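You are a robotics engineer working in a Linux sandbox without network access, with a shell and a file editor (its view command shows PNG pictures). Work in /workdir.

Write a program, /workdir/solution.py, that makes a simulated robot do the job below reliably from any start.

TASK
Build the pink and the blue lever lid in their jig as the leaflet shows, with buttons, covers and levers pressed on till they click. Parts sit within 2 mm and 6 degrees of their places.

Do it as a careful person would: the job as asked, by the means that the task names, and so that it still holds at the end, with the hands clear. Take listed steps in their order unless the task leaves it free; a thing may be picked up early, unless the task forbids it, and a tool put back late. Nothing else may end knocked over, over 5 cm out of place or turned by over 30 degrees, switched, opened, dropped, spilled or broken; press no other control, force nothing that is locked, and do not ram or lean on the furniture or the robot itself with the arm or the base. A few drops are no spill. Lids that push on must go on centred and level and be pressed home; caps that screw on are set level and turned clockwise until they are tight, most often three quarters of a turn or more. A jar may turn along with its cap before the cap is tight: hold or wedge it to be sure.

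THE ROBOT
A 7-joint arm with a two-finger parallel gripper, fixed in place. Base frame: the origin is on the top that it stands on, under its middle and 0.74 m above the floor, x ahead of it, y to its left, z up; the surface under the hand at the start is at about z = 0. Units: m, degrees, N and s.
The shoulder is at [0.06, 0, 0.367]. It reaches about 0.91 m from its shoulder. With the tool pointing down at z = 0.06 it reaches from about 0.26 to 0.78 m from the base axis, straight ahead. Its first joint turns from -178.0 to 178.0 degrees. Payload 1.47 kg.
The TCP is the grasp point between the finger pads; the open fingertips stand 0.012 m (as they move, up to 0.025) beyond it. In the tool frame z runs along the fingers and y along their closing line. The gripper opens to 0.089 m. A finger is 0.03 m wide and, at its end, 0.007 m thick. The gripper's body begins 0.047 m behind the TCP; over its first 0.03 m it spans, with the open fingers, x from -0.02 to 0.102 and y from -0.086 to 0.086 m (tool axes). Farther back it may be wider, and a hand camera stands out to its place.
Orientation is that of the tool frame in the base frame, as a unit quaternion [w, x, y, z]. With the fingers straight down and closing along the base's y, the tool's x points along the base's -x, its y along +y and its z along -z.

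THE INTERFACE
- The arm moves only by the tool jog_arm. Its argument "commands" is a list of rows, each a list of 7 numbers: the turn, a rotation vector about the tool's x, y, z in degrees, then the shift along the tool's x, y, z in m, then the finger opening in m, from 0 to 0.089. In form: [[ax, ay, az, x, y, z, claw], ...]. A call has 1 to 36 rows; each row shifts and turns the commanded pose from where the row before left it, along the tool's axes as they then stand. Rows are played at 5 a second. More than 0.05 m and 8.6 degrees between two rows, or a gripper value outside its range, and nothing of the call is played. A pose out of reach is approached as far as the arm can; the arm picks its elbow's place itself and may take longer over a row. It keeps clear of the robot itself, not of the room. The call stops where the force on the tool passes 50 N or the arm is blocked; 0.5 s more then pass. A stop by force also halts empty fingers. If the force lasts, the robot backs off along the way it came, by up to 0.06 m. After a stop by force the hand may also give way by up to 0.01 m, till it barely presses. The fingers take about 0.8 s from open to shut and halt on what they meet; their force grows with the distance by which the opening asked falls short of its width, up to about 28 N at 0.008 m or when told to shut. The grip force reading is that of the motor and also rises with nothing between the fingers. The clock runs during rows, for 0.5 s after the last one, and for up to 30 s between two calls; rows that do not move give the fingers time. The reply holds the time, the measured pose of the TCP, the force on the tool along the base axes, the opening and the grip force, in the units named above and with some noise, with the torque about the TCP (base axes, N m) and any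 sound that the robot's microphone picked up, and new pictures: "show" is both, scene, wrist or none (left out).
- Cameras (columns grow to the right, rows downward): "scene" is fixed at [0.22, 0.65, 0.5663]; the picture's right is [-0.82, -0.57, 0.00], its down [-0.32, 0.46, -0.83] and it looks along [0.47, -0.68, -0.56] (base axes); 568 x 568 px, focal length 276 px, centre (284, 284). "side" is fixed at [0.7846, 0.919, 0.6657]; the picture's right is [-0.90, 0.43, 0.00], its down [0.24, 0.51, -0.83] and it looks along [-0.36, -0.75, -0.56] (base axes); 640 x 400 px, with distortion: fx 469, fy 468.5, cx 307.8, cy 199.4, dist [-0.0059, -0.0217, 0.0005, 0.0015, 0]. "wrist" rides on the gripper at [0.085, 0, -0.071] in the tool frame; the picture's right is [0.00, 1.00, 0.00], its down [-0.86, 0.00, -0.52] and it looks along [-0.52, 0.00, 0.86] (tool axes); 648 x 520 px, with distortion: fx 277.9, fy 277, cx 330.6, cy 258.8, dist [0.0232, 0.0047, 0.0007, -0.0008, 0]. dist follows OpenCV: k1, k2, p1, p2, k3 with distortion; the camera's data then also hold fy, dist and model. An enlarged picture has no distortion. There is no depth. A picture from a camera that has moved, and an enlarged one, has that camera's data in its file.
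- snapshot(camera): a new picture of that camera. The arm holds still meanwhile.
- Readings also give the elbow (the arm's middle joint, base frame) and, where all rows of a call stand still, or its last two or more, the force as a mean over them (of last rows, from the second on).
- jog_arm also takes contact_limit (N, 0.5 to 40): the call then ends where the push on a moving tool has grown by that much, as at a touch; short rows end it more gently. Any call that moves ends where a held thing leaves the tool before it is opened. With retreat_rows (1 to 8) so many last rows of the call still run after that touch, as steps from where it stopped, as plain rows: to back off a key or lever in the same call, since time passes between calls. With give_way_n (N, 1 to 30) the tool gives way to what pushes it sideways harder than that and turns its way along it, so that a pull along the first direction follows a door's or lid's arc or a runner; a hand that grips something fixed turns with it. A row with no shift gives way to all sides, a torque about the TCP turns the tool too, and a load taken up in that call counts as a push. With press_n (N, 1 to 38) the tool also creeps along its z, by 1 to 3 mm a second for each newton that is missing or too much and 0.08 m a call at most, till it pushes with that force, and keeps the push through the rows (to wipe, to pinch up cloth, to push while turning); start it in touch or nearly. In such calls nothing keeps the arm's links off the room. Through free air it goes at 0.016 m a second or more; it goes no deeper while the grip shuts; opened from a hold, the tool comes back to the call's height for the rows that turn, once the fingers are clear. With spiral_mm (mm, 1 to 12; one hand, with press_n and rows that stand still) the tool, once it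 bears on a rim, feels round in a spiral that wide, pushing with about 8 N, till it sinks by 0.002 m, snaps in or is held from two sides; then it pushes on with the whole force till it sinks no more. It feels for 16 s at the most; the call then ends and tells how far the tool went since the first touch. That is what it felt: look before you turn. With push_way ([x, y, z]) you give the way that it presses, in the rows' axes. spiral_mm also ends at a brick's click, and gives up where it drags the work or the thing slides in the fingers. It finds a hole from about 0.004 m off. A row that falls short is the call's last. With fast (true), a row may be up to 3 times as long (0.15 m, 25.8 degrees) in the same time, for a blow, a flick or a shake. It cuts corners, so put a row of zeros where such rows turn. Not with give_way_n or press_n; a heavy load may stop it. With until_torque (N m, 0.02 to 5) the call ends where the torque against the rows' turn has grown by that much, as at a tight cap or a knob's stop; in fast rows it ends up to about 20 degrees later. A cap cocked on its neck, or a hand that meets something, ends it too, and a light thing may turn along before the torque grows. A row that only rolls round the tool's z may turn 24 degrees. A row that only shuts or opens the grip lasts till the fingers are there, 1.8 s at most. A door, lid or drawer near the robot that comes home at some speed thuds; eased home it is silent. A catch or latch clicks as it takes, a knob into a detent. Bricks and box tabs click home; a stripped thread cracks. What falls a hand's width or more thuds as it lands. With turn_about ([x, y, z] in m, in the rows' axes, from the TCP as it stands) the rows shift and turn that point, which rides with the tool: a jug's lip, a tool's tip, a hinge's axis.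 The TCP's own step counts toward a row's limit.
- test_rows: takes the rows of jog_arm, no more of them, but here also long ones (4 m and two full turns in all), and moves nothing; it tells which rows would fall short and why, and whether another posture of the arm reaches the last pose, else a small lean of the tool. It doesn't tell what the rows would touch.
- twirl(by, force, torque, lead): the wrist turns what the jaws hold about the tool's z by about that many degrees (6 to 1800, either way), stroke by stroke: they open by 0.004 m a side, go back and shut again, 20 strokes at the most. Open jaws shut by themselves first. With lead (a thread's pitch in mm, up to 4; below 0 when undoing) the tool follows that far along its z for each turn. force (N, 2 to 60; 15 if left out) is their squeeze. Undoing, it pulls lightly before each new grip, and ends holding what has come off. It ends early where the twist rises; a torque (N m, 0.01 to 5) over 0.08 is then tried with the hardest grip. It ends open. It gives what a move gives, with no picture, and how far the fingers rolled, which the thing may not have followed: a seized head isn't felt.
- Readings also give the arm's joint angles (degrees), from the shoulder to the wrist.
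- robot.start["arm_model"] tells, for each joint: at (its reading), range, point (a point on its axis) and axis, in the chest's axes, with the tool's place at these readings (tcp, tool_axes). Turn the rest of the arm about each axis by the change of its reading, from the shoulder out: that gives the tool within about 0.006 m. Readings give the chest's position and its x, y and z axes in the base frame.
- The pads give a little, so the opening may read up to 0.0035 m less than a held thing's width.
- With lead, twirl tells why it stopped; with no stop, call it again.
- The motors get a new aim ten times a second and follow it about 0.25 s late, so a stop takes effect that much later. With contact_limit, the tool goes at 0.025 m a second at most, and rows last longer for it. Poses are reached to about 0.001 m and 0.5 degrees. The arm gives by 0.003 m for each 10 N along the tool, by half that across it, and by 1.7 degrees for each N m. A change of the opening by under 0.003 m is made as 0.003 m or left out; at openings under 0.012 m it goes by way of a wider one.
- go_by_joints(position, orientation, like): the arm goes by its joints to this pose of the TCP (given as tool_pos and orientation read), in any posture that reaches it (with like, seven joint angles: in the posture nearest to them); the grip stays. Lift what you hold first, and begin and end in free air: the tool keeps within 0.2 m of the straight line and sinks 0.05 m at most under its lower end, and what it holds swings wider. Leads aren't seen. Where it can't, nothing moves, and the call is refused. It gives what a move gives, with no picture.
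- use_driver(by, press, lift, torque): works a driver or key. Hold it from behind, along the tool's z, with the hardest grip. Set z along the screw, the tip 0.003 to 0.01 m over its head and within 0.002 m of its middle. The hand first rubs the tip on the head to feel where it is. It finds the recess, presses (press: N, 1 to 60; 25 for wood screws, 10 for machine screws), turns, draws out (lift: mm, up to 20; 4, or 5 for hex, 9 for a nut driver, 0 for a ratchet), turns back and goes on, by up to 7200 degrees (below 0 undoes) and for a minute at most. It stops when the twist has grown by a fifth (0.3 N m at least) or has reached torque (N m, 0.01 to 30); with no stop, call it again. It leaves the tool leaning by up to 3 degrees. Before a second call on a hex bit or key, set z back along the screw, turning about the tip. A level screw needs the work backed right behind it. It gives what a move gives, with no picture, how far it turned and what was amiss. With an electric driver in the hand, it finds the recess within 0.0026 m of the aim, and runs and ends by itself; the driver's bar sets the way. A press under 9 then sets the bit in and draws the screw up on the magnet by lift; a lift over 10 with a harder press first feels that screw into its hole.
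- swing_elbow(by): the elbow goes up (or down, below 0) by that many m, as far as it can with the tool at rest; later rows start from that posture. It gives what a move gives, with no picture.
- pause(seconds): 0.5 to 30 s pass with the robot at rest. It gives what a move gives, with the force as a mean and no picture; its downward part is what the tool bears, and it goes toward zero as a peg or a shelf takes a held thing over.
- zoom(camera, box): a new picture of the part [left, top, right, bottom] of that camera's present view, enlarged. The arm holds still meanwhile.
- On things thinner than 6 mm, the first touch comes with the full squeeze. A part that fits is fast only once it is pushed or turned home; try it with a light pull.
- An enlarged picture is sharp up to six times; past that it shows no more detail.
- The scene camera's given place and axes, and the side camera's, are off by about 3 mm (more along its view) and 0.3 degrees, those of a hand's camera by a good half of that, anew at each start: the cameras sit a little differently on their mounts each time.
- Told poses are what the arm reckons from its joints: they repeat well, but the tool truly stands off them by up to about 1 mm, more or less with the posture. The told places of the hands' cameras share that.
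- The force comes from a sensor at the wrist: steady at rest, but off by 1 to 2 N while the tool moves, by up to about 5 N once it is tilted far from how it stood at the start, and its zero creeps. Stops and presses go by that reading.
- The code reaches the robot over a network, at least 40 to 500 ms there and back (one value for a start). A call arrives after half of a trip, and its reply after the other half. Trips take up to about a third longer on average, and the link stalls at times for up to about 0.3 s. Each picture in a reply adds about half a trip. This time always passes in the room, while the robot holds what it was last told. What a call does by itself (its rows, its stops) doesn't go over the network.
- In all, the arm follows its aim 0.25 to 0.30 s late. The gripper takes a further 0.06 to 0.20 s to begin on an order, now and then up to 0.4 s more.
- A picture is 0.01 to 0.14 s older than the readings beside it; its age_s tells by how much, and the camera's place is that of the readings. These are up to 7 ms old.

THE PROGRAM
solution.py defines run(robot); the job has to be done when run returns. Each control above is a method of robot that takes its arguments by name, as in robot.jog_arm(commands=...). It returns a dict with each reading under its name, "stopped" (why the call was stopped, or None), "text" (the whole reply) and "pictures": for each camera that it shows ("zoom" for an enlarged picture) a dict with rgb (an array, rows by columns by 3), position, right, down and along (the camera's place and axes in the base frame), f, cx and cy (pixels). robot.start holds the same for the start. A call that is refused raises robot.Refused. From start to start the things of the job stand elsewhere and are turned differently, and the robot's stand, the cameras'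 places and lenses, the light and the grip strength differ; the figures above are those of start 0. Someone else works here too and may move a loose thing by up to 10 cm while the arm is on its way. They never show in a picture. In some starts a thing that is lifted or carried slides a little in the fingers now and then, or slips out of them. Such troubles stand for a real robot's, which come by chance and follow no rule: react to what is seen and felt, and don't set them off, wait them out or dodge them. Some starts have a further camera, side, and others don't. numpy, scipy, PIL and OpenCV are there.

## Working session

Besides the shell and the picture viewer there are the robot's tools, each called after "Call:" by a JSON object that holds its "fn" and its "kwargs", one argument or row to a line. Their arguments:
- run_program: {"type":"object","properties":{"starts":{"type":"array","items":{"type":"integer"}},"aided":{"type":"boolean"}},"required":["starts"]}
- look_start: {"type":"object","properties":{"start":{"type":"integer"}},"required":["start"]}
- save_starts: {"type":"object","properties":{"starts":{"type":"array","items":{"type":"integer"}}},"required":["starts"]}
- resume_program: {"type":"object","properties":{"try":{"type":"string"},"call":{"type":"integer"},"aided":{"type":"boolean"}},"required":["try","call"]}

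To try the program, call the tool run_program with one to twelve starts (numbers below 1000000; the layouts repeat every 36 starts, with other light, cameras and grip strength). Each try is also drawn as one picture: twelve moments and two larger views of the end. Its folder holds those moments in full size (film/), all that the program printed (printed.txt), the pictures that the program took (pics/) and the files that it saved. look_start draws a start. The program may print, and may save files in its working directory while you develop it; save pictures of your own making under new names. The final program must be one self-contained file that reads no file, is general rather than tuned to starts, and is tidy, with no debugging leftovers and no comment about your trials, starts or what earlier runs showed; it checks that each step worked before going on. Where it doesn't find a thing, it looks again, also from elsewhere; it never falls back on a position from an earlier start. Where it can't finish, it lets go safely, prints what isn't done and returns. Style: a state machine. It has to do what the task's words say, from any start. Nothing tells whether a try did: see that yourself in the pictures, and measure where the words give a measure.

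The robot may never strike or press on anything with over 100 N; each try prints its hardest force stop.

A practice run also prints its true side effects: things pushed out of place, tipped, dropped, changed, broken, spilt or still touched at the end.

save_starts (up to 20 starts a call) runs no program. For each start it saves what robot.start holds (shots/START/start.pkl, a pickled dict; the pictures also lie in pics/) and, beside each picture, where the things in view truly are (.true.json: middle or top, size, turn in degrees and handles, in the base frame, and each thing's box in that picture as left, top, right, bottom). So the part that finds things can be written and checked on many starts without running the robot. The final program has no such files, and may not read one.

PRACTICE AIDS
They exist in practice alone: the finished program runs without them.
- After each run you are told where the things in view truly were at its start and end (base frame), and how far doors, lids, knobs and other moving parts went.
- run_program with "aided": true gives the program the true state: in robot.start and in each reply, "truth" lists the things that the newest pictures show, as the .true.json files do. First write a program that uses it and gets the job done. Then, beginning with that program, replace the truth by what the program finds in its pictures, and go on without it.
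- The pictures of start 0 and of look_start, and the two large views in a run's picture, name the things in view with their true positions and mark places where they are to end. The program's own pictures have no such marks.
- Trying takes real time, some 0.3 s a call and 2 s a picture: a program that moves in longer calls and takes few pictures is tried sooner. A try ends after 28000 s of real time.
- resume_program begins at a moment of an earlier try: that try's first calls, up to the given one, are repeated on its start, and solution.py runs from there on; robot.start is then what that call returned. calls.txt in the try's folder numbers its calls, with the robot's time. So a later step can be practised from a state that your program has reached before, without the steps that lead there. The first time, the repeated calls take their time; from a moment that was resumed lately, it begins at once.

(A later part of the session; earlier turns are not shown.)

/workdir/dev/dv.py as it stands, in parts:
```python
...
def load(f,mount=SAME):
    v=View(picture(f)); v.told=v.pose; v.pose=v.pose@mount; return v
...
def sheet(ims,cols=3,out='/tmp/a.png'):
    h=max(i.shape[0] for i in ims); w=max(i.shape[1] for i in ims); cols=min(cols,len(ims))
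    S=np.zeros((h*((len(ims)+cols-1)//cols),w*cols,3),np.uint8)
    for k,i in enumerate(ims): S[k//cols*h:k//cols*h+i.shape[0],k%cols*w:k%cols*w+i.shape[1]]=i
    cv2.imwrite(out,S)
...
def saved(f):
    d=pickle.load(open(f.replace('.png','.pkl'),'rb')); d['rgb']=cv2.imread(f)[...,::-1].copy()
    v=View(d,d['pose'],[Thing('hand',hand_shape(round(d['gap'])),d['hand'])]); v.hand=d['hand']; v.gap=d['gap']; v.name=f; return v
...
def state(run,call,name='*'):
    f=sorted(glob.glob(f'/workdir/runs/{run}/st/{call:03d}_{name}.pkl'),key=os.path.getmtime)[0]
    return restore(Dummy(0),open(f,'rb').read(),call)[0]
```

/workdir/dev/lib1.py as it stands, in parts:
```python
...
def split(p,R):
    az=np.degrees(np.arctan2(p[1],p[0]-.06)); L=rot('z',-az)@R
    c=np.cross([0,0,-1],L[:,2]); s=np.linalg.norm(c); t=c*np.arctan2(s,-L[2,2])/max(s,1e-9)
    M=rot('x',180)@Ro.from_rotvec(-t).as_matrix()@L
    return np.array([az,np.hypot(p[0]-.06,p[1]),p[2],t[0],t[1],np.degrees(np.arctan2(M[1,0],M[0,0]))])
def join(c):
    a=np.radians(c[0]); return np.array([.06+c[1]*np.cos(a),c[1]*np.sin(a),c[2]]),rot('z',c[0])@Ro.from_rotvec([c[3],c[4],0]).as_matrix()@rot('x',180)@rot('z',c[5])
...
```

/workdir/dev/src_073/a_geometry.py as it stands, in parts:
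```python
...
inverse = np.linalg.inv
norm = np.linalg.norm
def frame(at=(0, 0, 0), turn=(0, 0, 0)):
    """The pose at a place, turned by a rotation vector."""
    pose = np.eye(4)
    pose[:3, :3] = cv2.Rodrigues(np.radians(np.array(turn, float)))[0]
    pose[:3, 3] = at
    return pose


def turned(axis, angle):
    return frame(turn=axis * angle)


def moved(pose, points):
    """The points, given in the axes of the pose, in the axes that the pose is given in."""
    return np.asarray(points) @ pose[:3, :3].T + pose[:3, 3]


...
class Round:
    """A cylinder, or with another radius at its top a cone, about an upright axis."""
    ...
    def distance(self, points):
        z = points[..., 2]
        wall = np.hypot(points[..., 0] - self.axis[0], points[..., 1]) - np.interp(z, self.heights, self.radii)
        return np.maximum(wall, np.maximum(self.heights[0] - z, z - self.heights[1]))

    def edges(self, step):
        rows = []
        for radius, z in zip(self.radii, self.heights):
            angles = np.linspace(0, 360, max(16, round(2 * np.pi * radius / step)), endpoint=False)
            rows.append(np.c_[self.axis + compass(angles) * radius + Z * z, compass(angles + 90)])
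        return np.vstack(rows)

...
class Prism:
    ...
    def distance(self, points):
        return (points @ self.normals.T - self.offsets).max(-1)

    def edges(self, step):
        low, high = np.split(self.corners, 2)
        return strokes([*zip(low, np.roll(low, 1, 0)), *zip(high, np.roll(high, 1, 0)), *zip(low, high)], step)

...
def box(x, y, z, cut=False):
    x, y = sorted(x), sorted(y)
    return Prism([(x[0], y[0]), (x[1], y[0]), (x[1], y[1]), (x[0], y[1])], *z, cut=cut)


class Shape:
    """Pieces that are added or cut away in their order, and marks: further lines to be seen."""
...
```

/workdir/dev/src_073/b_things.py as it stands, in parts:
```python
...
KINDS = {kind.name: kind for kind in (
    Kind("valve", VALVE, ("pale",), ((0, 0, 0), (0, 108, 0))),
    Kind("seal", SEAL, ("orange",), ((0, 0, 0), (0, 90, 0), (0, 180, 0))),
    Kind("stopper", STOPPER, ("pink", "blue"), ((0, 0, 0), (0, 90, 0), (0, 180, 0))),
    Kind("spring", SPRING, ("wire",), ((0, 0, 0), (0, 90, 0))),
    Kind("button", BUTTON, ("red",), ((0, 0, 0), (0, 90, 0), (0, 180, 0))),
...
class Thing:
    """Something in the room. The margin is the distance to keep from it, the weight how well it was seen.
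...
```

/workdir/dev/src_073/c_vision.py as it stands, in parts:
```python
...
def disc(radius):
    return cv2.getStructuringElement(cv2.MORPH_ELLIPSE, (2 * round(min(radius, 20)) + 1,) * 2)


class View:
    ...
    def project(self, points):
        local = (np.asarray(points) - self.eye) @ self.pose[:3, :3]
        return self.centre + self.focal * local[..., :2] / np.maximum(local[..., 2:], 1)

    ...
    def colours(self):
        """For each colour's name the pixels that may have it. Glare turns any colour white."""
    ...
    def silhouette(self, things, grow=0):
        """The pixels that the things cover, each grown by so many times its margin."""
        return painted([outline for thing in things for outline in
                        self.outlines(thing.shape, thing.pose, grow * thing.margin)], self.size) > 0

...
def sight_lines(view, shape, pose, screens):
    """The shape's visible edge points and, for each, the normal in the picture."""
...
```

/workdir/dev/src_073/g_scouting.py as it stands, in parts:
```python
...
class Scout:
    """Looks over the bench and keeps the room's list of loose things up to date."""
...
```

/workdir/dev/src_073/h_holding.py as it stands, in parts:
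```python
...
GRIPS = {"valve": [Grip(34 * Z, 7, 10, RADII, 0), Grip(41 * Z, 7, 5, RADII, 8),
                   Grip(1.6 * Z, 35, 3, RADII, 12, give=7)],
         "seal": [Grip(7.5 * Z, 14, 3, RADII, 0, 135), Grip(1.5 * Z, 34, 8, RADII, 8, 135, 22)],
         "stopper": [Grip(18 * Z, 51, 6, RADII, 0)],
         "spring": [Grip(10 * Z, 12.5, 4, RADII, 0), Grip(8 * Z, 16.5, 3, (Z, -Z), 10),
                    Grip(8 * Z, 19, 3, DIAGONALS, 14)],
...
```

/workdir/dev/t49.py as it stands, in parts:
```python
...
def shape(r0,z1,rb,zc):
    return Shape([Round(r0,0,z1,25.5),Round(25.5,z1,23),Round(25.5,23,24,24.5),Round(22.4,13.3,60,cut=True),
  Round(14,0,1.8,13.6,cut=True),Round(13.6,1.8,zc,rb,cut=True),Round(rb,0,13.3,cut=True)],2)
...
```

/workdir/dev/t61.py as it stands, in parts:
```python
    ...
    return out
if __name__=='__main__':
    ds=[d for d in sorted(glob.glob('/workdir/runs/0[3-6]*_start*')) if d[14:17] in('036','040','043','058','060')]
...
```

Call:
{"fn": "run_program", "kwargs": {
  "starts": [0,1,2,3,4,5,6,7],
  "aided": true
}}

```text
start 0: the program ran to its end; ended at 1179 s after 607 calls; force stops 0; side effects: none; picture: runs/074_start0/film.png
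truly, at the start (base frame, m): lid valve middle [0.65, 0.378, 0.023], turned -139.0 degrees; valve seal middle [0.38, 0.101, 0.006], turned 64.0 degrees; lid stopper middle [0.519, 0.257, 0.012], turned 29.0 degrees; valve spring middle [0.729, 0.387, 0.008], turned 50.0 degrees; lid valve middle [0.511, 0.139, 0.023], turned -179.0 degrees; valve seal middle [0.432, 0.152, 0.006], turned -2.0 degrees; lid stopper middle [0.333, -0.265, 0.012], turned -71.0 degrees; valve spring middle [0.289, 0.047, 0.008], turned -4.0 degrees; valve button middle [0.484, 0.306, 0.006], turned 60.0 degrees; lid cover middle [0.762, 0.223, 0.014], turned -172.0 degrees; lid lever middle [0.555, 0.38, 0.005], turned -49.0 degrees; valve button middle [0.439, 0.02, 0.006], turned -149.0 degrees; lid cover middle [0.323, -0.031, 0.014], turned 142.0 degrees; lid lever middle [0.466, 0.062, 0.005], turned -44.0 degrees; leaflet middle [0.593, -0.013, 0.133], turned -135.0 degrees
truly, at the end (base frame, m): 
seal of the blue lid: it is nowhere to be seen
seal of the blue lid: it is nowhere to be seen
seal of the blue lid: it is nowhere to be seen
seal of the blue lid: it is nowhere to be seen
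Letting go: there is no free way for the arm
Not done: seal of the blue lid, stopper of the pink lid, stopper of the blue lid, spring of the pink lid, spring of the blue lid, button of the pink lid, button of the blue lid, cover of the pink lid, cover of the blue lid, lever of the pink lid, lever of the blue lid

start 1: the program ran to its end; ended at 1122 s after 645 calls; force stops 0; side effects: lev stopper pink on the floor; picture: runs/074_start1/film.png
truly, at the start (base frame, m): lid valve middle [0.403, 0.577, 0.023], turned 159.0 degrees; valve seal middle [0.423, 0.427, 0.006], turned 51.0 degrees; lid stopper middle [0.341, 0.461, 0.012], turned -25.0 degrees; valve spring middle [0.442, 0.711, 0.008], turned -91.0 degrees; lid valve middle [0.34, 0.203, 0.023], turned 123.0 degrees; valve seal middle [0.347, 0.012, 0.006], turned -146.0 degrees; lid stopper middle [0.43, 0.247, 0.012], turned 110.0 degrees; valve spring middle [0.412, 0.328, 0.008], turned -145.0 degrees; valve button middle [0.32, 0.601, 0.006], turned -166.0 degrees; lid cover middle [0.142, 0.633, 0.014], turned 80.0 degrees; lid lever middle [0.238, 0.539, 0.005], turned 115.0 degrees; valve button middle [0.556, -0.01, 0.006], turned 136.0 degrees; lid cover middle [0.254, 0.075, 0.014], turned 21.0 degrees; lid lever middle [0.444, 0.035, 0.008], turned -83.0 degrees; leaflet middle [0.578, 0.398, 0.133], turned -90.0 degrees
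truly, at the end (base frame, m): lid valve middle [0.265, 0.306, 0.035], turned -70.0 degrees; valve seal middle [0.266, 0.414, 0.026], turned 50.0 degrees; lid stopper middle [-3.086, 0.599, -0.714], turned -140.0 degrees; valve spring middle [0.442, 0.711, 0.008], turned -91.0 degrees; lid valve middle [0.263, 0.415, 0.039], turned -169.0 degrees; valve seal middle [0.265, 0.306, 0.023], turned 81.0 degrees; lid stopper middle [0.43, 0.247, 0.012], turned 110.0 degrees; valve spring middle [0.412, 0.328, 0.008], turned -145.0 degrees; valve button middle [0.32, 0.601, 0.006], turned -166.0 degrees; lid cover middle [0.142, 0.633, 0.014], turned 80.0 degrees; lid lever middle [0.238, 0.539, 0.005], turned 115.0 degrees; valve button middle [0.556, -0.01, 0.006], turned 136.0 degrees; lid cover middle [0.254, 0.075, 0.014], turned 21.0 degrees; lid lever middle [0.444, 0.035, 0.008], turned -83.0 degrees
stopper of the pink lid: it is nowhere to be seen
stopper of the pink lid: it is nowhere to be seen
stopper of the pink lid: it is nowhere to be seen
stopper of the pink lid: it is nowhere to be seen
Not done: stopper of the pink lid, stopper of the blue lid, spring of the pink lid, spring of the blue lid, button of the pink lid, button of the blue lid, cover of the pink lid, cover of the blue lid, lever of the pink lid, lever of the blue lid

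start 2: the program ran to its end; ended at 2123 s after 1423 calls; force stops 1, the hardest at 51 N; side effects: none; picture: runs/074_start2/film.png
truly, at the start (base frame, m): lid valve middle [0.69, 0.204, 0.023], turned 62.0 degrees; valve seal middle [0.377, 0.192, 0.006], turned -124.0 degrees; lid stopper middle [0.597, 0.29, 0.012], turned -170.0 degrees; valve spring middle [0.567, -0.03, 0.008], turned -35.0 degrees; lid valve middle [0.441, -0.087, 0.023], turned 110.0 degrees; valve seal middle [0.506, -0.038, 0.006], turned -163.0 degrees; lid stopper middle [0.388, -0.184, 0.012], turned 161.0 degrees; valve spring middle [0.363, -0.115, 0.008], turned 15.0 degrees; valve button middle [0.609, 0.073, 0.006], turned -57.0 degrees; lid cover middle [0.756, 0.005, 0.014], turned -109.0 degrees; lid lever middle [0.472, 0.129, 0.005], turned 69.0 degrees; valve button middle [0.295, -0.383, 0.006], turned -139.0 degrees; lid cover middle [0.306, -0.267, 0.014], turned 143.0 degrees; lid lever middle [0.261, -0.318, 0.018], turned -45.0 degrees; leaflet middle [0.593, -0.225, 0.133], turned -135.0 degrees
truly, at the end (base frame, m): lid valve middle [0.332, -0.042, 0.035], turned 88.0 degrees; valve seal middle [0.41, 0.036, 0.022], turned -165.0 degrees; lid stopper middle [0.409, 0.036, 0.032], turned 112.0 degrees; valve spring middle [0.409, 0.036, 0.041], turned -27.0 degrees; lid valve middle [0.409, 0.036, 0.035], turned 106.0 degrees; valve seal middle [0.332, -0.042, 0.022], turned 117.0 degrees; lid stopper middle [0.332, -0.042, 0.032], turned -133.0 degrees; valve spring middle [0.332, -0.042, 0.041], turned -36.0 degrees; valve button middle [0.332, -0.042, 0.056], turned 112.0 degrees; lid cover middle [0.41, 0.034, 0.052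], turned -44.0 degrees; lid lever middle [0.395, 0.049, 0.063], turned -43.0 degrees; valve button middle [0.409, 0.036, 0.056], turned -80.0 degrees; lid cover middle [0.333, -0.043, 0.052], turned -45.0 degrees; lid lever middle [0.318, -0.028, 0.063], turned -45.0 degrees; leaflet middle [0.593, -0.225, 0.133], turned -135.0 degrees
spring of the pink lid: a move ended early (stopped in row 7: the force on the tool passed its limit at 51 N (the readings are from after the stop); the commanded pose is now the measured one)
spring of the blue lid: a move ended early (the held thing left the tool; the commanded pose is now the measured one)
cover of the pink lid: it is held back to front
lever of the pink lid: a move ended early (stopped in row 13: the held thing left the tool; the commanded pose is now the measured one)
Both lids are built.

start 3: the program ran to its end; ended at 2127 s after 1352 calls; force stops 1, the hardest at 50 N; side effects: none; picture: runs/074_start3/film.png
truly, at the start (base frame, m): lid valve middle [0.654, 0.371, 0.023], turned -8.0 degrees; valve seal middle [0.522, 0.195, 0.006], turned 137.0 degrees; lid stopper middle [0.564, 0.04, 0.012], turned 2.0 degrees; valve spring middle [0.622, 0.14, 0.008], turned -156.0 degrees; lid valve middle [0.509, -0.031, 0.023], turned 104.0 degrees; valve seal middle [0.438, -0.169, 0.006], turned 13.0 degrees; lid stopper middle [0.374, -0.123, 0.012], turned -46.0 degrees; valve spring middle [0.279, 0.043, 0.008], turned -74.0 degrees; valve button middle [0.845, 0.064, 0.006], turned 88.0 degrees; lid cover middle [0.558, 0.307, 0.014], turned -76.0 degrees; lid lever middle [0.734, 0.212, 0.005], turned -3.0 degrees; valve button middle [0.341, -0.414, 0.006], turned -177.0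 degrees; lid cover middle [0.381, -0.253, 0.014], turned -109.0 degrees; lid lever middle [0.343, -0.347, 0.005], turned 150.0 degrees; leaflet middle [0.679, -0.141, 0.133], turned -136.0 degrees
truly, at the end (base frame, m): lid valve middle [0.368, -0.007, 0.035], turned 133.0 degrees; valve seal middle [0.367, -0.006, 0.022], turned -127.0 degrees; lid stopper middle [0.445, 0.071, 0.032], turned -65.0 degrees; valve spring middle [0.444, 0.071, 0.041], turned -156.0 degrees; lid valve middle [0.445, 0.071, 0.035], turned 92.0 degrees; valve seal middle [0.445, 0.071, 0.022], turned 45.0 degrees; lid stopper middle [0.367, -0.007, 0.032], turned -138.0 degrees; valve spring middle [0.367, -0.006, 0.041], turned 39.0 degrees; valve button middle [0.445, 0.071, 0.056], turned 52.0 degrees; lid cover middle [0.446, 0.07, 0.052], turned -46.0 degrees; lid lever middle [0.431, 0.085, 0.063], turned -46.0 degrees; valve button middle [0.368, -0.007, 0.056], turned -150.0 degrees; lid cover middle [0.368, -0.008, 0.052], turned -44.0 degrees; lid lever middle [0.353, 0.007, 0.063], turned -45.0 degrees; leaflet middle [0.68, -0.143, 0.133], turned -136.0 degrees
seal of the pink lid: a move ended early (the held thing left the tool; the commanded pose is now the measured one)
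seal of the blue lid: it is no longer where it was
seal of the blue lid: a move ended early (stopped in row 2: the force on the tool passed its limit at 50 N (the readings are from after the stop); the commanded pose is now the measured one)
button of the pink lid: a move ended early (the held thing left the tool; the commanded pose is now the measured one)
button of the pink lid: the fingers met something on their way down
button of the blue lid: there is no free way to it
cover of the blue lid: it is no longer where it was
Both lids are built.

start 4: the program ran to its end; ended at 2191 s after 1330 calls; force stops 0; side effects: lev cover pink on the floor; picture: runs/074_start4/film.png
truly, at the start (base frame, m): lid valve middle [0.367, -0.339, 0.023], turned -120.0 degrees; valve seal middle [0.444, -0.061, 0.006], turned 158.0 degrees; lid stopper middle [0.474, -0.331, 0.012], turned -103.0 degrees; valve spring middle [0.478, -0.259, 0.008], turned -40.0 degrees; lid valve middle [0.104, -0.164, 0.023], turned 121.0 degrees; valve seal middle [0.267, -0.304, 0.006], turned -123.0 degrees; lid stopper middle [0.193, -0.324, 0.012], turned -170.0 degrees; valve spring middle [0.124, -0.225, 0.008], turned 92.0 degrees; valve button middle [0.751, -0.306, 0.006], turned -37.0 degrees; lid cover middle [0.59, -0.201, 0.014], turned -44.0 degrees; lid lever middle [0.265, -0.368, 0.005], turned 75.0 degrees; valve button middle [0.08, -0.288, 0.006], turned -13.0 degrees; lid cover middle [0.097, -0.352, 0.014], turned -175.0 degrees; lid lever middle [0.019, -0.393, 0.006], turned -110.0 degrees; leaflet middle [0.31, -0.529, 0.133], turned 180.0 degrees
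truly, at the end (base frame, m): lid valve middle [0.255, -0.215, 0.035], turned 22.0 degrees; valve seal middle [0.364, -0.215, 0.022], turned 119.0 degrees; lid stopper middle [0.364, -0.215, 0.032], turned -142.0 degrees; valve spring middle [0.365, -0.215, 0.041], turned -40.0 degrees; lid valve middle [0.365, -0.215, 0.035], turned 157.0 degrees; valve seal middle [0.255, -0.215, 0.022], turned -120.0 degrees; lid stopper middle [0.255, -0.215, 0.032], turned -143.0 degrees; valve spring middle [0.255, -0.215, 0.041], turned 155.0 degrees; valve button middle [0.365, -0.215, 0.056], turned -46.0 degrees; lid cover middle [0.484, 1.671, -0.712], turned -59.0 degrees; lid lever middle [0.26, -0.4, 0.005], turned 70.0 degrees; valve button middle [0.255, -0.215, 0.056], turned -81.0 degrees; lid cover middle [0.097, -0.352, 0.014], turned -175.0 degrees; lid lever middle [0.019, -0.393, 0.006], turned -110.0 degrees
button of the blue lid: it does not go in
cover of the pink lid: it is nowhere to be seen
cover of the pink lid: it is nowhere to be seen
cover of the pink lid: it is nowhere to be seen
cover of the pink lid: it is nowhere to be seen
Not done: cover of the pink lid, cover of the blue lid, lever of the pink lid, lever of the blue lid

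start 5: the program ran to its end; ended at 3064 s after 1649 calls; force stops 2, the hardest at 55 N; side effects: none; picture: runs/074_start5/film.png
truly, at the start (base frame, m): lid valve middle [0.365, 0.22, 0.023], turned 42.0 degrees; valve seal middle [0.536, 0.145, 0.006], turned -20.0 degrees; lid stopper middle [0.398, -0.064, 0.012], turned 55.0 degrees; valve spring middle [0.452, -0.007, 0.008], turned 163.0 degrees; lid valve middle [0.173, -0.104, 0.023], turned -86.0 degrees; valve seal middle [0.336, -0.027, 0.006], turned 8.0 degrees; lid stopper middle [0.29, -0.141, 0.012], turned -13.0 degrees; valve spring middle [0.185, 0.079, 0.008], turned -149.0 degrees; lid cover middle [0.607, 0.375, 0.014], turned 110.0 degrees; lid lever middle [0.479, 0.379, 0.01], turned -58.0 degrees; lid cover middle [0.448, 0.092, 0.014], turned -17.0 degrees; lid lever middle [0.192, -0.321, 0.005], turned -147.0 degrees; leaflet middle [0.522, -0.155, 0.133], turned -135.0 degrees
truly, at the end (base frame, m): lid valve middle [0.262, 0.028, 0.035], turned -70.0 degrees; valve seal middle [0.261, 0.028, 0.022], turned 54.0 degrees; lid stopper middle [0.339, 0.106, 0.032], turned 164.0 degrees; lid valve middle [0.339, 0.106, 0.035], turned -23.0 degrees; valve seal middle [0.339, 0.106, 0.022], turned 62.0 degrees; lid stopper middle [0.262, 0.028, 0.032], turned 58.0 degrees; valve spring middle [0.261, 0.027, 0.041], turned 75.0 degrees; valve button middle [0.262, 0.028, 0.056], turned 172.0 degrees; lid cover middle [0.341, 0.105, 0.052], turned -45.0 degrees; lid lever middle [0.325, 0.12, 0.063], turned -45.0 degrees; lid cover middle [0.262, 0.03, 0.052], turned 89.0 degrees; lid lever middle [0.231, 0.05, 0.045], turned -54.0 degrees; leaflet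 middle [0.522, -0.155, 0.133], turned -135.0 degrees
valve of the blue lid: it is no longer where it was
valve of the blue lid: it is no longer where it was
valve of the blue lid: it is no longer where it was
spring of the blue lid: a move ended early (stopped in row 2: the held thing left the tool; the commanded pose is now the measured one)
button of the pink lid: it is not where it seemed to be
button of the blue lid: it is not where it seemed to be
button of the blue lid: it is nowhere to be seen
cover of the pink lid: it is held back to front
lever of the blue lid: it did not click
lever of the blue lid: it did not click
lever of the blue lid: it did not click
lever of the blue lid: it did not click
lever of the blue lid: it did not click
lever of the blue lid: it did not click
lever of the blue lid: it did not click
Not done: lever of the blue lid

start 6: the program ran to its end; ended at 1477 s after 717 calls; force stops 0; side effects: lev stopper pink on the floor; picture: runs/074_start6/film.png
truly, at the start (base frame, m): lid valve middle [0.579, 0.233, 0.023], turned -22.0 degrees; valve seal middle [0.436, 0.236, 0.006], turned -145.0 degrees; lid stopper middle [0.522, 0.026, 0.012], turned -147.0 degrees; valve spring middle [0.579, 0.159, 0.008], turned -153.0 degrees; lid valve middle [0.314, -0.232, 0.023], turned -59.0 degrees; valve seal middle [0.239, -0.059, 0.006], turned -128.0 degrees; lid stopper middle [0.377, -0.321, 0.012], turned -161.0 degrees; valve spring middle [0.356, -0.168, 0.008], turned -123.0 degrees; valve button middle [0.734, 0.11, 0.006], turned -35.0 degrees; lid cover middle [0.484, 0.35, 0.014], turned -76.0 degrees; lid lever middle [0.695, 0.256, 0.005], turned 108.0 degrees; valve button middle [0.38,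 -0.131, 0.006], turned 77.0 degrees; lid cover middle [0.43, -0.045, 0.014], turned 110.0 degrees; lid lever middle [0.272, -0.198, 0.006], turned -139.0 degrees; leaflet middle [0.604, -0.105, 0.133], turned -135.0 degrees
truly, at the end (base frame, m): lid valve middle [0.411, 0.106, 0.035], turned -37.0 degrees; valve seal middle [0.333, 0.029, 0.022], turned 78.0 degrees; lid stopper middle [-0.634, 2.102, -0.715], turned 106.0 degrees; valve spring middle [0.579, 0.159, 0.008], turned -153.0 degrees; lid valve middle [0.333, 0.029, 0.035], turned -93.0 degrees; valve seal middle [0.411, 0.106, 0.022], turned -93.0 degrees; lid stopper middle [0.377, -0.321, 0.012], turned -161.0 degrees; valve spring middle [0.356, -0.168, 0.008], turned -123.0 degrees; valve button middle [0.734, 0.11, 0.006], turned -35.0 degrees; lid cover middle [0.484, 0.35, 0.014], turned -76.0 degrees; lid lever middle [0.695, 0.256, 0.005], turned 108.0 degrees; valve button middle [0.38, -0.131, 0.006], turned 77.0 degrees; lid cover middle [0.43, -0.045, 0.014], turned 110.0 degrees; lid lever middle [0.272, -0.198, 0.006], turned -139.0 degrees
stopper of the pink lid: it is nowhere to be seen
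stopper of the pink lid: a move ended early (the arm was blocked (arm near the robot's body); the commanded pose is now the measured one)
stopper of the pink lid: it is nowhere to be seen
stopper of the pink lid: it is nowhere to be seen
Not done: stopper of the pink lid, stopper of the blue lid, spring of the pink lid, spring of the blue lid, button of the pink lid, button of the blue lid, cover of the pink lid, cover of the blue lid, lever of the pink lid, lever of the blue lid

start 7: the program ran to its end; ended at 466 s after 190 calls; force stops 0; side effects: none; picture: runs/074_start7/film.png
truly, at the start (base frame, m): lid valve middle [0.373, 0.147, 0.023], turned 64.0 degrees; valve seal middle [0.583, 0.342, 0.006], turned 141.0 degrees; lid stopper middle [0.522, 0.074, 0.012], turned 179.0 degrees; valve spring middle [0.467, 0.3, 0.008], turned -32.0 degrees; lid valve middle [0.373, -0.132, 0.023], turned -71.0 degrees; valve seal middle [0.308, -0.433, 0.006], turned -81.0 degrees; lid stopper middle [0.428, -0.035, 0.012], turned 8.0 degrees; valve spring middle [0.324, -0.19, 0.008], turned 166.0 degrees; valve button middle [0.436, 0.106, 0.006], turned -81.0 degrees; lid cover middle [0.732, 0.007, 0.014], turned -169.0 degrees; lid lever middle [0.666, 0.171, 0.005], turned -121.0 degrees; valve button middle [0.189, -0.051, 0.006], turned 112.0 degrees; lid cover middle [0.234, -0.171, 0.014], turned -46.0 degrees; lid lever middle [0.273, -0.328, 0.005], turned 79.0 degrees
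truly, at the end (base frame, m): lid valve middle [0.339, 0.035, 0.035], turned 49.0 degrees; valve seal middle [0.583, 0.342, 0.006], turned 141.0 degrees; lid stopper middle [0.522, 0.074, 0.012], turned 179.0 degrees; valve spring middle [0.467, 0.3, 0.008], turned -32.0 degrees; lid valve middle [0.204, 0.05, 0.011], turned 2.0 degrees; valve seal middle [0.308, -0.433, 0.006], turned -81.0 degrees; lid stopper middle [0.428, -0.035, 0.012], turned 8.0 degrees; valve spring middle [0.324, -0.19, 0.008], turned 166.0 degrees; valve button middle [0.436, 0.106, 0.006], turned -81.0 degrees; lid cover middle [0.732, 0.007, 0.014], turned -169.0 degrees; lid lever middle [0.666, 0.171, 0.005], turned -121.0 degrees; valve button middle [0.189, -0.051, 0.006], turned 112.0 degrees; lid cover middle [0.234, -0.171, 0.014], turned -46.0 degrees; lid lever middle [0.273, -0.328, 0.005], turned 79.0 degrees; leaflet middle [0.522, -0.225, 0.133], turned -135.0 degrees
valve of the blue lid: the hand cannot get at it
valve of the blue lid: the hand cannot get at it
valve of the blue lid: the hand cannot get at it
valve of the blue lid: the hand cannot get at it
valve of the blue lid: the hand cannot get at it
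valve of the blue lid: the hand cannot get at it
valve of the blue lid: the hand cannot get at it
Not done: valve of the blue lid, seal of the pink lid, seal of the blue lid, stopper of the pink lid, stopper of the blue lid, spring of the pink lid, spring of the blue lid, button of the pink lid, button of the blue lid, cover of the pink lid, cover of the blue lid, lever of the pink lid, lever of the blue lid
```

```bash
cd /workdir/runs; for d in 074_start*; do echo == $d; grep -E '^(FLIPPED|TRUE|BEST|NOHOLD|TROUBLE)' $d/log.txt | sed -e 's/  */ /g' -e 's/\[ /[/g' -e "s/'size.*'tilt'/tilt/" -e "s/, 'foot.*//" -e "s/{'name.*\], tilt/tilt/" -e 's/np.float64//g' | awk '/^FLIPPED/{if(l)print l; l=$2" "$3; next} /^TRUE/{t=$0; sub(/TRUE \[\(array\(/,"",t); l=l" "t; next} /^BEST/{l=l" ON"; next} /^NOHOLD/{l=l" NOHOLD"; next} /^TROUBLE/{l=l" T"} END{print l}' | cut -c1-90 | grep -E 'ON|T T' ; done
```

```text
== 074_start0
valve pink [352., 239., 40.]), tilt: 27 ON
seal pink TRUE [] T T T T
== 074_start1
valve pink [248., 367., 22.]), tilt: 109 ON
seal pink [219., 367., 18.]), tilt: 0 ON
seal blue [275., 414., 35.]), tilt: 107 ON
stopper pink [-674., 364., -713.]), tilt: 130 T T T T
== 074_start2
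valve pink [305., 5., 35.]), tilt: 0 ON
seal pink [339., -35., 34.]), tilt: 109 ON
spring pink [366., 31., 18.]), tilt: 90 ON T T
button blue [382., -22., 18.]), tilt: 0 ON
== 074_start3
valve pink [389., 70., 40.]), tilt: 31 ON
seal pink [275., 31., 8.]), tilt: 151 T T T
seal blue [351., -7., 29.]), tilt: 30 ON
stopper blue [491., 70., 38.]), tilt: 50 ON
spring blue [487., 56., 20.]), tilt: 0 ON
button pink [406., 16., 19.]), tilt: 90 ON T T
== 074_start4
valve blue [428., -186., 28.]), tilt: 29 ON
seal pink [306., -233., 18.]), tilt: 180 ON
cover pink [475., 1686., -711.]), tilt: 90 T T T T
== 074_start5
valve blue [349., -16., 10.]), tilt: 109 T T T
seal pink [314., 42., 18.]), tilt: 0 ON
spring pink [340., 58., 18.]), tilt: 90 ON T
button pink TRUE [] T T T
button blue [291., 129., 18.]), tilt: 0 ON
lever pink [263., 94., 15.]), tilt: 8 ON
lever blue [297., 137., 72.]), tilt: 0 ON T T T T T T T
== 074_start6
valve pink [354., 120., 35.]), tilt: 0 ON
valve blue [383., 60., 35.]), tilt: 0 ON
stopper pink [-289., 882., -714.]), tilt: 90 T T T T
== 074_start7
valve blue [204., 50., 11.]), tilt: 109 T T T T T T T
```

```bash
cd /workdir/dev; cat > jd.py <<'EOF'
from dv import *
def drops():
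    for f in sorted(glob.glob('/workdir/runs/07[4-9]_start*/drop_*.pkl'),key=lambda f:(f.split('/')[3],os.path.getmtime(f))):
        d=pickle.load(open(f,'rb')); d['run']=f.split('/')[3]; yield d
class Lite(Dummy): pass
def job_of(d):
    Scout.find_outlooks=lambda s: []
    return state(d['run'],d['call'],'choose')
def views_of(d): return [saved('/workdir/runs/%s/v%03d.png'%(d['run'],n)) for n in d['views']]
def true_of(d,j):
    ts=[t for tr in d['truths'] for t in (tr['things'] if isinstance(tr,dict) else tr) if d['key'][0] in t['name'].split()[-1]]
    known=[t for t in j.room.fixed+j.room.loose if t.name==d['key'][0]]
    for t in ts:
        c=np.array(t['centre'])*1000
        if not any(norm(c-k.middle)<8 for k in known): return c,t['tilt']
    return None,None
def on_jig(d,j,c): return c is not None and box((-99,99),(-44,54),(0,99)).distance(moved(inverse(j.jig.pose),c))<KINDS[d['key'][0]].shape.radius*0.8
if __name__=='__main__':
    ims=[]
    for d in drops():
        j=job_of(d); c,tilt=true_of(d,j)
        if on_jig(d,j,c):
            v=views_of(d)[len(d['views'])//2]; p=np.int32(v.project(c)); 
            im=cv2.copyMakeBorder(v.rgb[...,::-1],130,130,130,130,0)[p[1]+20:p[1]+240,p[0]+20:p[0]+240].copy()
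            cv2.putText(im,d['run'][-1]+' '+' '.join(d['key'])+' %d'%tilt,(3,14),0,.5,(0,0,255),1,cv2.LINE_AA); ims.append(im)
    sheet(ims,6)
EOF
python3 jd.py
```

```text
(no output)
```

View /tmp/a.png

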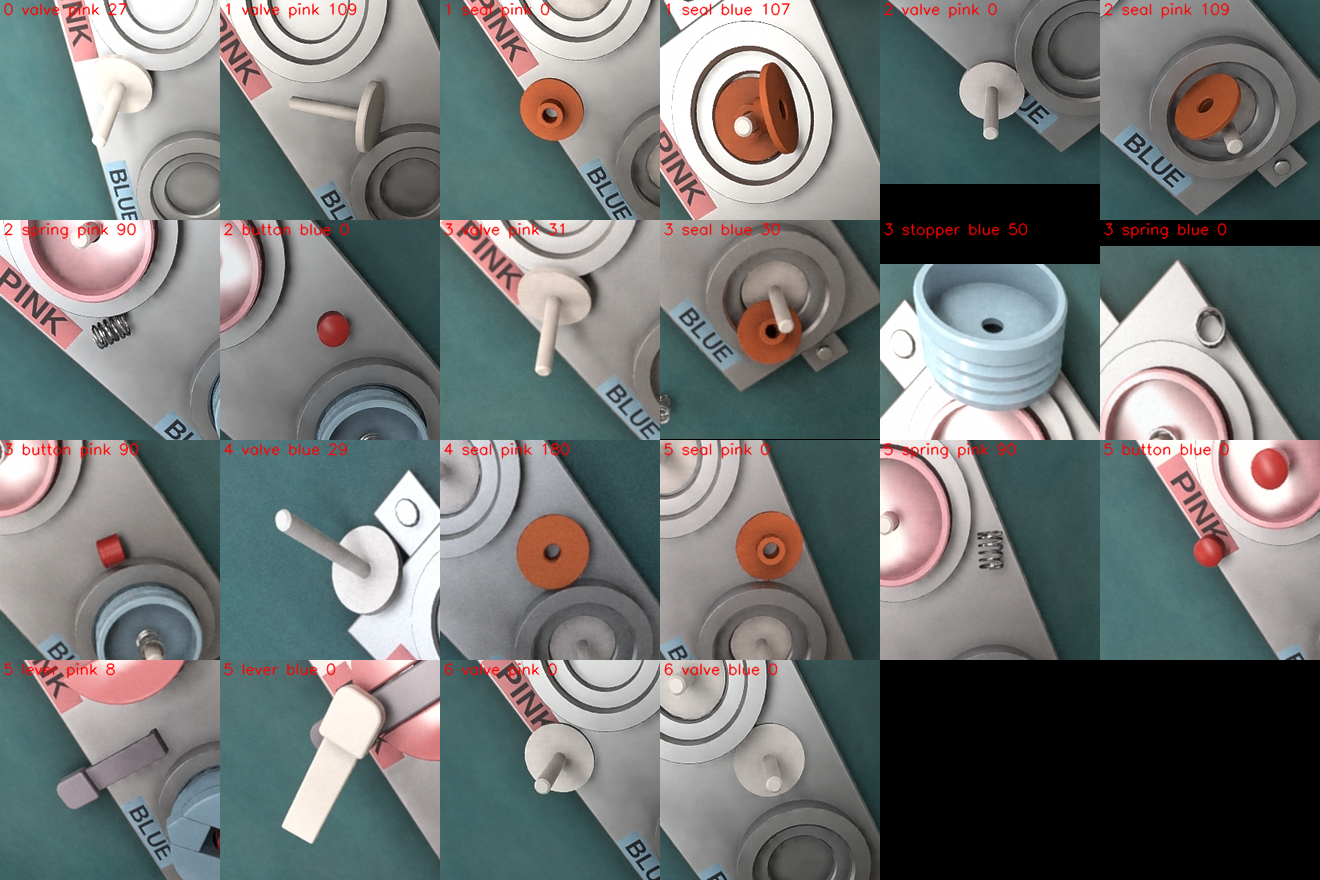

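```bash
cd /workdir/dev; cat > t62.py <<'EOF'
from jd import *
LABELS=Shape([box((x-26,x+26),(38,54),(11.5,12.5)) for x in (55,-55)]+[Round(6,4,8,x=x) for x in (111,-111)])
def stray_edges(view, known, colour):
    explained=np.uint8(view.silhouette([*view.screens, Thing('',LABELS,known[0].pose)],1))
    scale=view.scale(known[0].middle)
    lines=np.zeros_like(explained)
    for thing in known:
        points,normals=sight_lines(view,thing.shape,thing.pose,[k for k in known if k is not thing])
        along=normals@[[0,1],[-1,0]]*0.6*thing.shape.step*scale
        cv2.polylines(lines,np.int32(view.project(points)[:,None]+np.stack([along,-along],1)),False,1,round(3*scale))
    strength=norm(np.dstack(view.slopes),axis=-1)
    return np.clip(strength-1.2,0,2)*(1-(explained|lines))*cv2.dilate(np.float32(view.colours[colour]),disc(scale))
def places(kind,colour,views,known):
    jig=known[0]
    grid=moved(jig.pose,np.array(list(product(range(-124,125,3),range(-68,79,3),range(10,80,3))),float))
    score=1
    for v in views:
        e=stray_edges(v,known,colour); v.e=e
        e=cv2.GaussianBlur(e,(0,0),0.55*kind.shape.radius*v.scale(jig.middle))
        px=np.int32(v.project(grid)).clip(0,v.size-1)
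        score=score*(e[px[:,1],px[:,0]]+0.01)
    out=[]
    for k in range(3):
        i=score.argmax(); out.append((grid[i],score[i]**(1/len(views))))
        score=score*(norm(grid-grid[i],axis=1)>25)
    return out
if __name__=='__main__':
  ims=[]
  for d in drops():
    j=job_of(d); c,tilt=true_of(d,j); kind=KINDS[d['key'][0]]
    if not on_jig(d,j,c): continue
    views=views_of(d); colour=d['key'][1] if d['key'][1] in kind.colours else kind.colours[0]
    known=[j.jig]+[t for t in j.room.fixed if t.name in GRIPS]+[t for t in j.room.loose if norm(t.middle-j.jig.middle)<170]
    t=time.time(); ps=places(kind,colour,views,known)
    print(d['run'][-1],*d['key'],tilt,len(views),*['%s %.2f'%((p-c).round(),s) for p,s in ps],'%.1f'%(time.time()-t))
    v=views[len(views)//2]; ims.append(cv2.resize(np.uint8(np.clip(v.rgb[...,::-1]*0.4+v.e[...,None]*[0,100,100],0,255)),None,fx=.4,fy=.4,interpolation=cv2.INTER_AREA))
  sheet(ims,5)
EOF
python3 t62.py | sed -e 's/  */ /g' -e 's/\[ /[/g'
```

```text
0 valve pink 27 3 [5. -9. -18.] 0.66 [7. -11. 9.] 0.61 [14. -18. 33.] 0.49 0.3
1 valve pink 109 3 [7. -2. 0.] 0.77 [10. -2. 27.] 0.73 [28. -11. -12.] 0.56 0.2
1 seal pink 0 3 [3. -2. -2.] 0.85 [6. -2. 25.] 0.71 [9. -2. 52.] 0.36 0.3
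1 seal blue 107 3 [-5. -7. -4.] 0.34 [-5. -10. 23.] 0.28 [4. 5. -25.] 0.27 0.3
2 valve pink 0 3 [116. 43. -25.] 0.28 [-5. 6. -16.] 0.28 [3. 2. 8.] 0.26 0.2
2 seal pink 109 3 [1. -2. -6.] 0.37 [1. 6. 18.] 0.30 [-12. 10. -24.] 0.20 0.3
2 spring pink 90 3 [-1. -1. 1.] 1.46 [2. -3. 28.] 0.87 [-51. -86. 25.] 0.29 0.3
2 button blue 0 3 [0. 1. -5.] 1.26 [28. 59. 40.] 0.87 [0. 1. 22.] 0.84 0.4
3 valve pink 31 3 [2. -6. -24.] 0.65 [4. -8. 3.] 0.61 [6. -10. 30.] 0.47 0.2
3 seal blue 30 3 [-1. 0. -7.] 0.27 [1. 2. 20.] 0.24 [95. 70. -13.] 0.22 0.3
3 stopper blue 50 3 [-0. -1. 2.] 0.72 [10. 10. -19.] 0.71 [-9. -5. 26.] 0.70 0.3
3 spring blue 0 3 [-3. -1. 14.] 0.81 [8. 1. -10.] 0.64 [-9. -3. 41.] 0.31 0.4
3 button pink 90 3 [-1. -2. -3.] 1.28 [1. 1. 24.] 0.86 [36. 73. 18.] 0.76 0.4
4 valve blue 29 3 [-10. -2. -9.] 0.52 [-19. -2. 15.] 0.48 [-25. -8. 39.] 0.39 0.3
4 seal pink 180 3 [0. 1. 7.] 0.43 [0. 1. 34.] 0.37 [-9. -17. -8.] 0.27 0.2
5 seal pink 0 3 [-2. -0. -2.] 0.82 [-2. 4. 25.] 0.68 [-4. 6. 52.] 0.33 0.3
5 spring pink 90 3 [-2. 1. 1.] 1.49 [-4. 3. 28.] 0.91 [-74. -50. 25.] 0.31 0.3
5 button blue 0 3 [49. -21. 40.] 0.92 [45. -21. -8.] 0.70 [41. -34. 19.] 0.67 0.4
5 lever pink 8 3 [18. -12. 1.] 0.41 [18. -12. 28.] 0.39 [-4. 1. -5.] 0.36 0.5
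5 lever blue 0 3 [24. -32. -62.] 0.28 [43. -13. -62.] 0.27 [28. -57. -62.] 0.27 0.6
6 valve pink 0 3 [1. -8. -13.] 0.52 [4. -11. 14.] 0.48 [10. -17. 38.] 0.37 0.2
6 valve blue 0 3 [0. -1. -19.] 0.68 [-2. 1. 8.] 0.64 [-2. 5. 35.] 0.51 0.3
```

View /tmp/a.png

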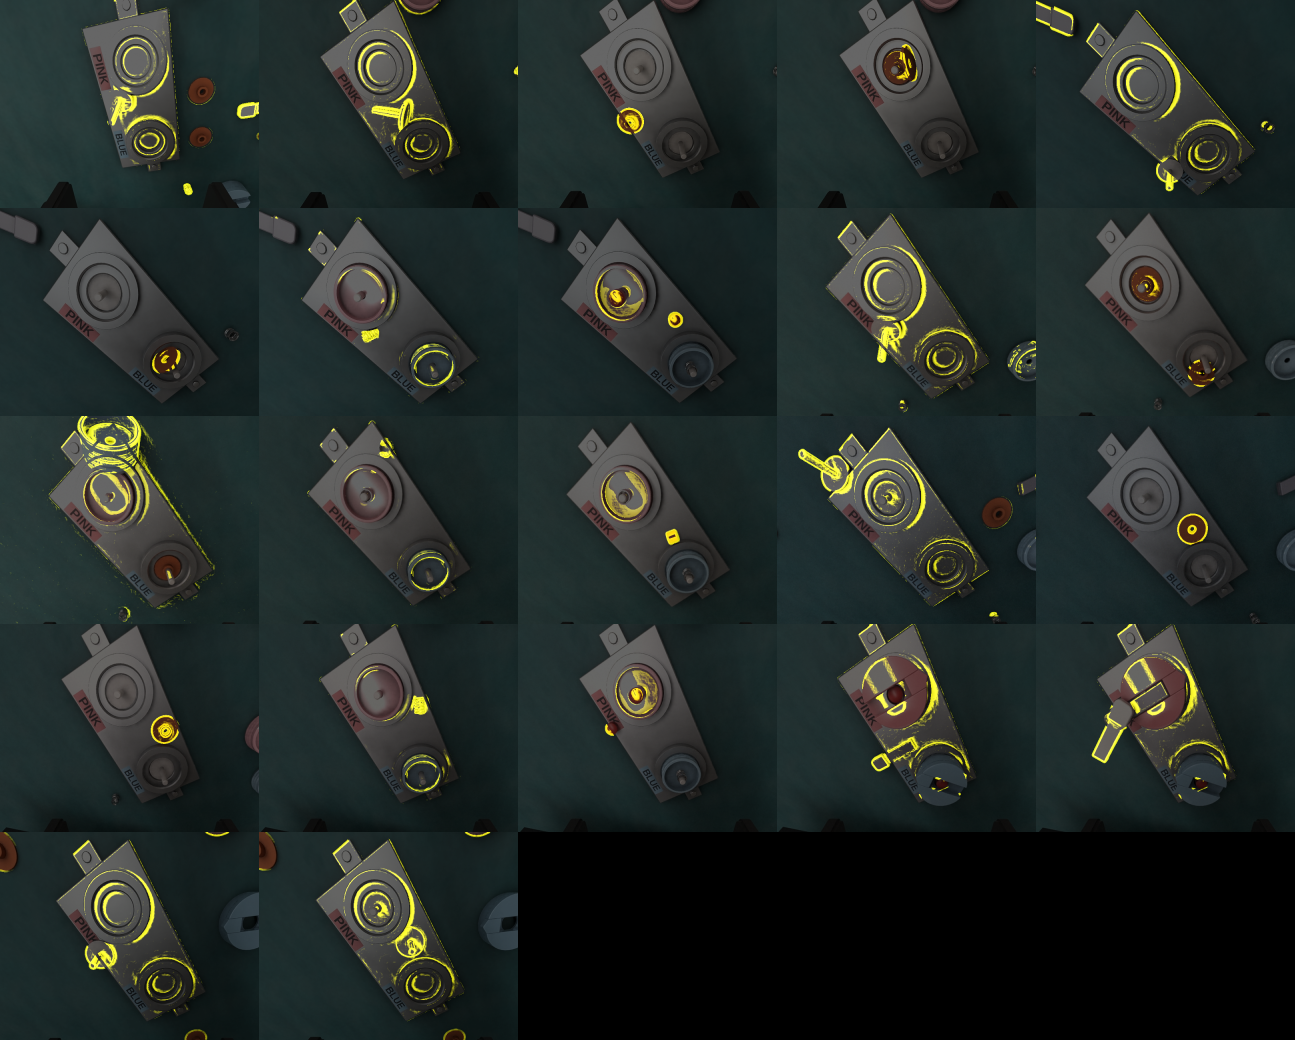

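```bash
cd /workdir/dev; cat > t63.py <<'EOF'
from jd import *
from multiprocessing import Pool
cv2.setNumThreads(1)
TRIMMINGS=Shape([box((x-26,x+26),(38,54),(11.5,12.5)) for x in (55,-55)]+[Round(6,4,8,x=x) for x in (111,-111)])
def stray_edges(view, known, colour):
    explained=np.uint8(view.silhouette([*view.screens, Thing('',TRIMMINGS,known[0].pose)],1))
    scale=view.scale(known[0].middle)
    for thing in known:
        points,normals=sight_lines(view,thing.shape,thing.pose,[k for k in known if k is not thing])
        along=normals@[[0,1],[-1,0]]*0.6*thing.shape.step*scale
        cv2.polylines(explained,np.int32(view.project(points)[:,None]+np.stack([along,-along],1)),False,1,round(3.5*scale))
    strength=norm(np.dstack(view.slopes),axis=-1)
    sharp=cv2.morphologyEx(strength,cv2.MORPH_TOPHAT,disc(1.2*scale))
    return np.clip(sharp-0.7,0,1)*(1-explained)*cv2.dilate(np.float32(view.colours[colour]),disc(scale))
def places(kind,colour,views,known):
    jig=known[0]
    grid=moved(jig.pose,np.array(list(product(range(-124,125,3),range(-68,79,3),range(10,80,3))),float))
    score=1
    for v in views:
        e=stray_edges(v,known,colour); v.e=e
        e=cv2.GaussianBlur(e,(0,0),0.45*kind.shape.radius*v.scale(jig.middle))
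        px=np.int32(v.project(grid)).clip(0,v.size-1)
        score=score*(e[px[:,1],px[:,0]]+0.01)
    out=[]
    for k in range(3):
        i=score.argmax(); out.append((grid[i],score[i]**(1/len(views))))
        score=score*(norm((grid-grid[i])[:,:2],axis=1)>25)
    return out
def turns(kind):
    if kind.is_round:
        return [turned(Z,h)@turned(Y,t) for t,n in ((0,1),(30,6),(60,10),(90,12),(120,10),(150,6),(180,1)) for h in np.arange(n)*360/n]
    return [turned(Z,h)@frame(turn=l) for l in kind.lies for h in range(0,360,20)]
def one(d):
    j=job_of(d); c,tilt=true_of(d,j); kind=KINDS[d['key'][0]]
    on=on_jig(d,j,c)
    views=views_of(d); colour=d['key'][1] if d['key'][1] in kind.colours else kind.colours[0]
    known=[j.jig]+[t for t in j.room.fixed if t.name in GRIPS]+[t for t in j.room.loose if norm(t.middle-j.jig.middle)<170]
    t=time.time(); ps=places(kind,colour,views,known)
    core=kind.shape.edges[:,:3].mean(0)
    return ' '.join(map(str,[d['run'][-1],*d['key'],tilt,'ON' if on else '--',*['%s %.2f'%((p-c).round() if on else '',s) for p,s in ps]]))
if __name__=='__main__':
  with Pool(2) as p:
    for r in sorted(p.map(one,list(drops())),key=lambda r:(r.split()[1],r.split()[4])): print(r)
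EOF
python3 t63.py | sed -e 's/  */ /g' -e 's/\[ /[/g' | awk '$5=="ON"{print; next} {n[$2]=n[$2]" "$6} END{for(k in n) print k, "neg", n[k]}'
```

```text
2 button blue 0 ON [3. 3. 1.] 0.38 [28. 59. 37.] 0.17 [39. 35. 22.] 0.08
3 button pink 90 ON [4. -2. 6.] 0.32 [31. 73. 24.] 0.15 [57. 68. 24.] 0.08
5 button blue 0 ON [-4. 6. 1.] 0.20 [49. -21. 40.] 0.17 [38. -45. 7.] 0.07
5 lever pink 8 ON [9. -12. -5.] 0.14 [-10. 7. -5.] 0.13 [32. -22. 10.] 0.09
5 lever blue 0 ON [-20. 9. 1.] 0.11 [7. -2. 7.] 0.09 [-3. 30. -59.] 0.07
1 seal pink 0 ON [3. -2. -2.] 0.29 [-21. 7. -8.] 0.10 [-15. -20. -8.] 0.07
1 seal blue 107 ON [1. -1. 2.] 0.09 [16. 20. -25.] 0.03 [10. -25. 44.] 0.02
2 seal pink 109 ON [1. -2. -6.] 0.15 [12. 21. 42.] 0.05 [-18. 17. -24.] 0.04
3 seal blue 30 ON [3. 0. -7.] 0.08 [-20. 11. -19.] 0.05 [-18. -17. -19.] 0.04
4 seal pink 180 ON [0. 1. 7.] 0.16 [-18. -17. -8.] 0.07 [9. -23. -8.] 0.06
5 seal pink 0 ON [0. 2. 4.] 0.32 [-10. -21. -8.] 0.07 [24. 13. -8.] 0.06
2 spring pink 90 ON [-1. -1. 1.] 0.66 [-54. -62. 19.] 0.07 [-53. -88. 19.] 0.06
3 spring blue 0 ON [-3. -1. 14.] 0.30 [-101. -78. 20.] 0.11 [-137. -71. 29.] 0.08
5 spring pink 90 ON [-2. 1. 4.] 0.64 [-57. -37. 25.] 0.13 [-96. -37. 31.] 0.09
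3 stopper blue 50 ON [-7. -3. 17.] 0.29 [10. 19. -16.] 0.25 [17. -13. -25.] 0.23
0 valve pink 27 ON [3. -7. -15.] 0.17 [26. -18. -18.] 0.09 [24. 10. -30.] 0.07
1 valve pink 109 ON [7. -5. 9.] 0.22 [-14. 10. -12.] 0.15 [25. -23. -12.] 0.11
2 valve pink 0 ON [-7. 8. -13.] 0.12 [16. -2. 23.] 0.09 [-31. -2. -25.] 0.06
3 valve pink 31 ON [2. -6. -21.] 0.15 [25. -17. -21.] 0.08 [-9. 17. -30.] 0.07
4 valve blue 29 ON [-4. 1. -9.] 0.16 [-28. -8. 18.] 0.12 [-22. 19. -6.] 0.07
6 valve pink 0 ON [-1. -6. -1.] 0.14 [-11. 17. -25.] 0.10 [10. -30. 2.] 0.06
6 valve blue 0 ON [-2. -3. -1.] 0.18 [-25. -14. -25.] 0.10 [21. 7. -25.] 0.09
stopper neg  0.05 0.04 0.21 0.04 0.02 0.14 0.07 0.10 0.02
spring neg  0.10 0.11 0.07 0.08 0.11
seal neg  0.18 0.20 0.16 0.02 0.15 0.14 0.03
lever neg  0.12 0.04 0.09 0.04
valve neg  0.04 0.06 0.17 0.05 0.09 0.05 0.12 0.10 0.14
cover neg  0.17 0.06 0.08 0.05 0.07 0.20 0.10
button neg  0.10 0.13 0.10 0.13 0.11
```

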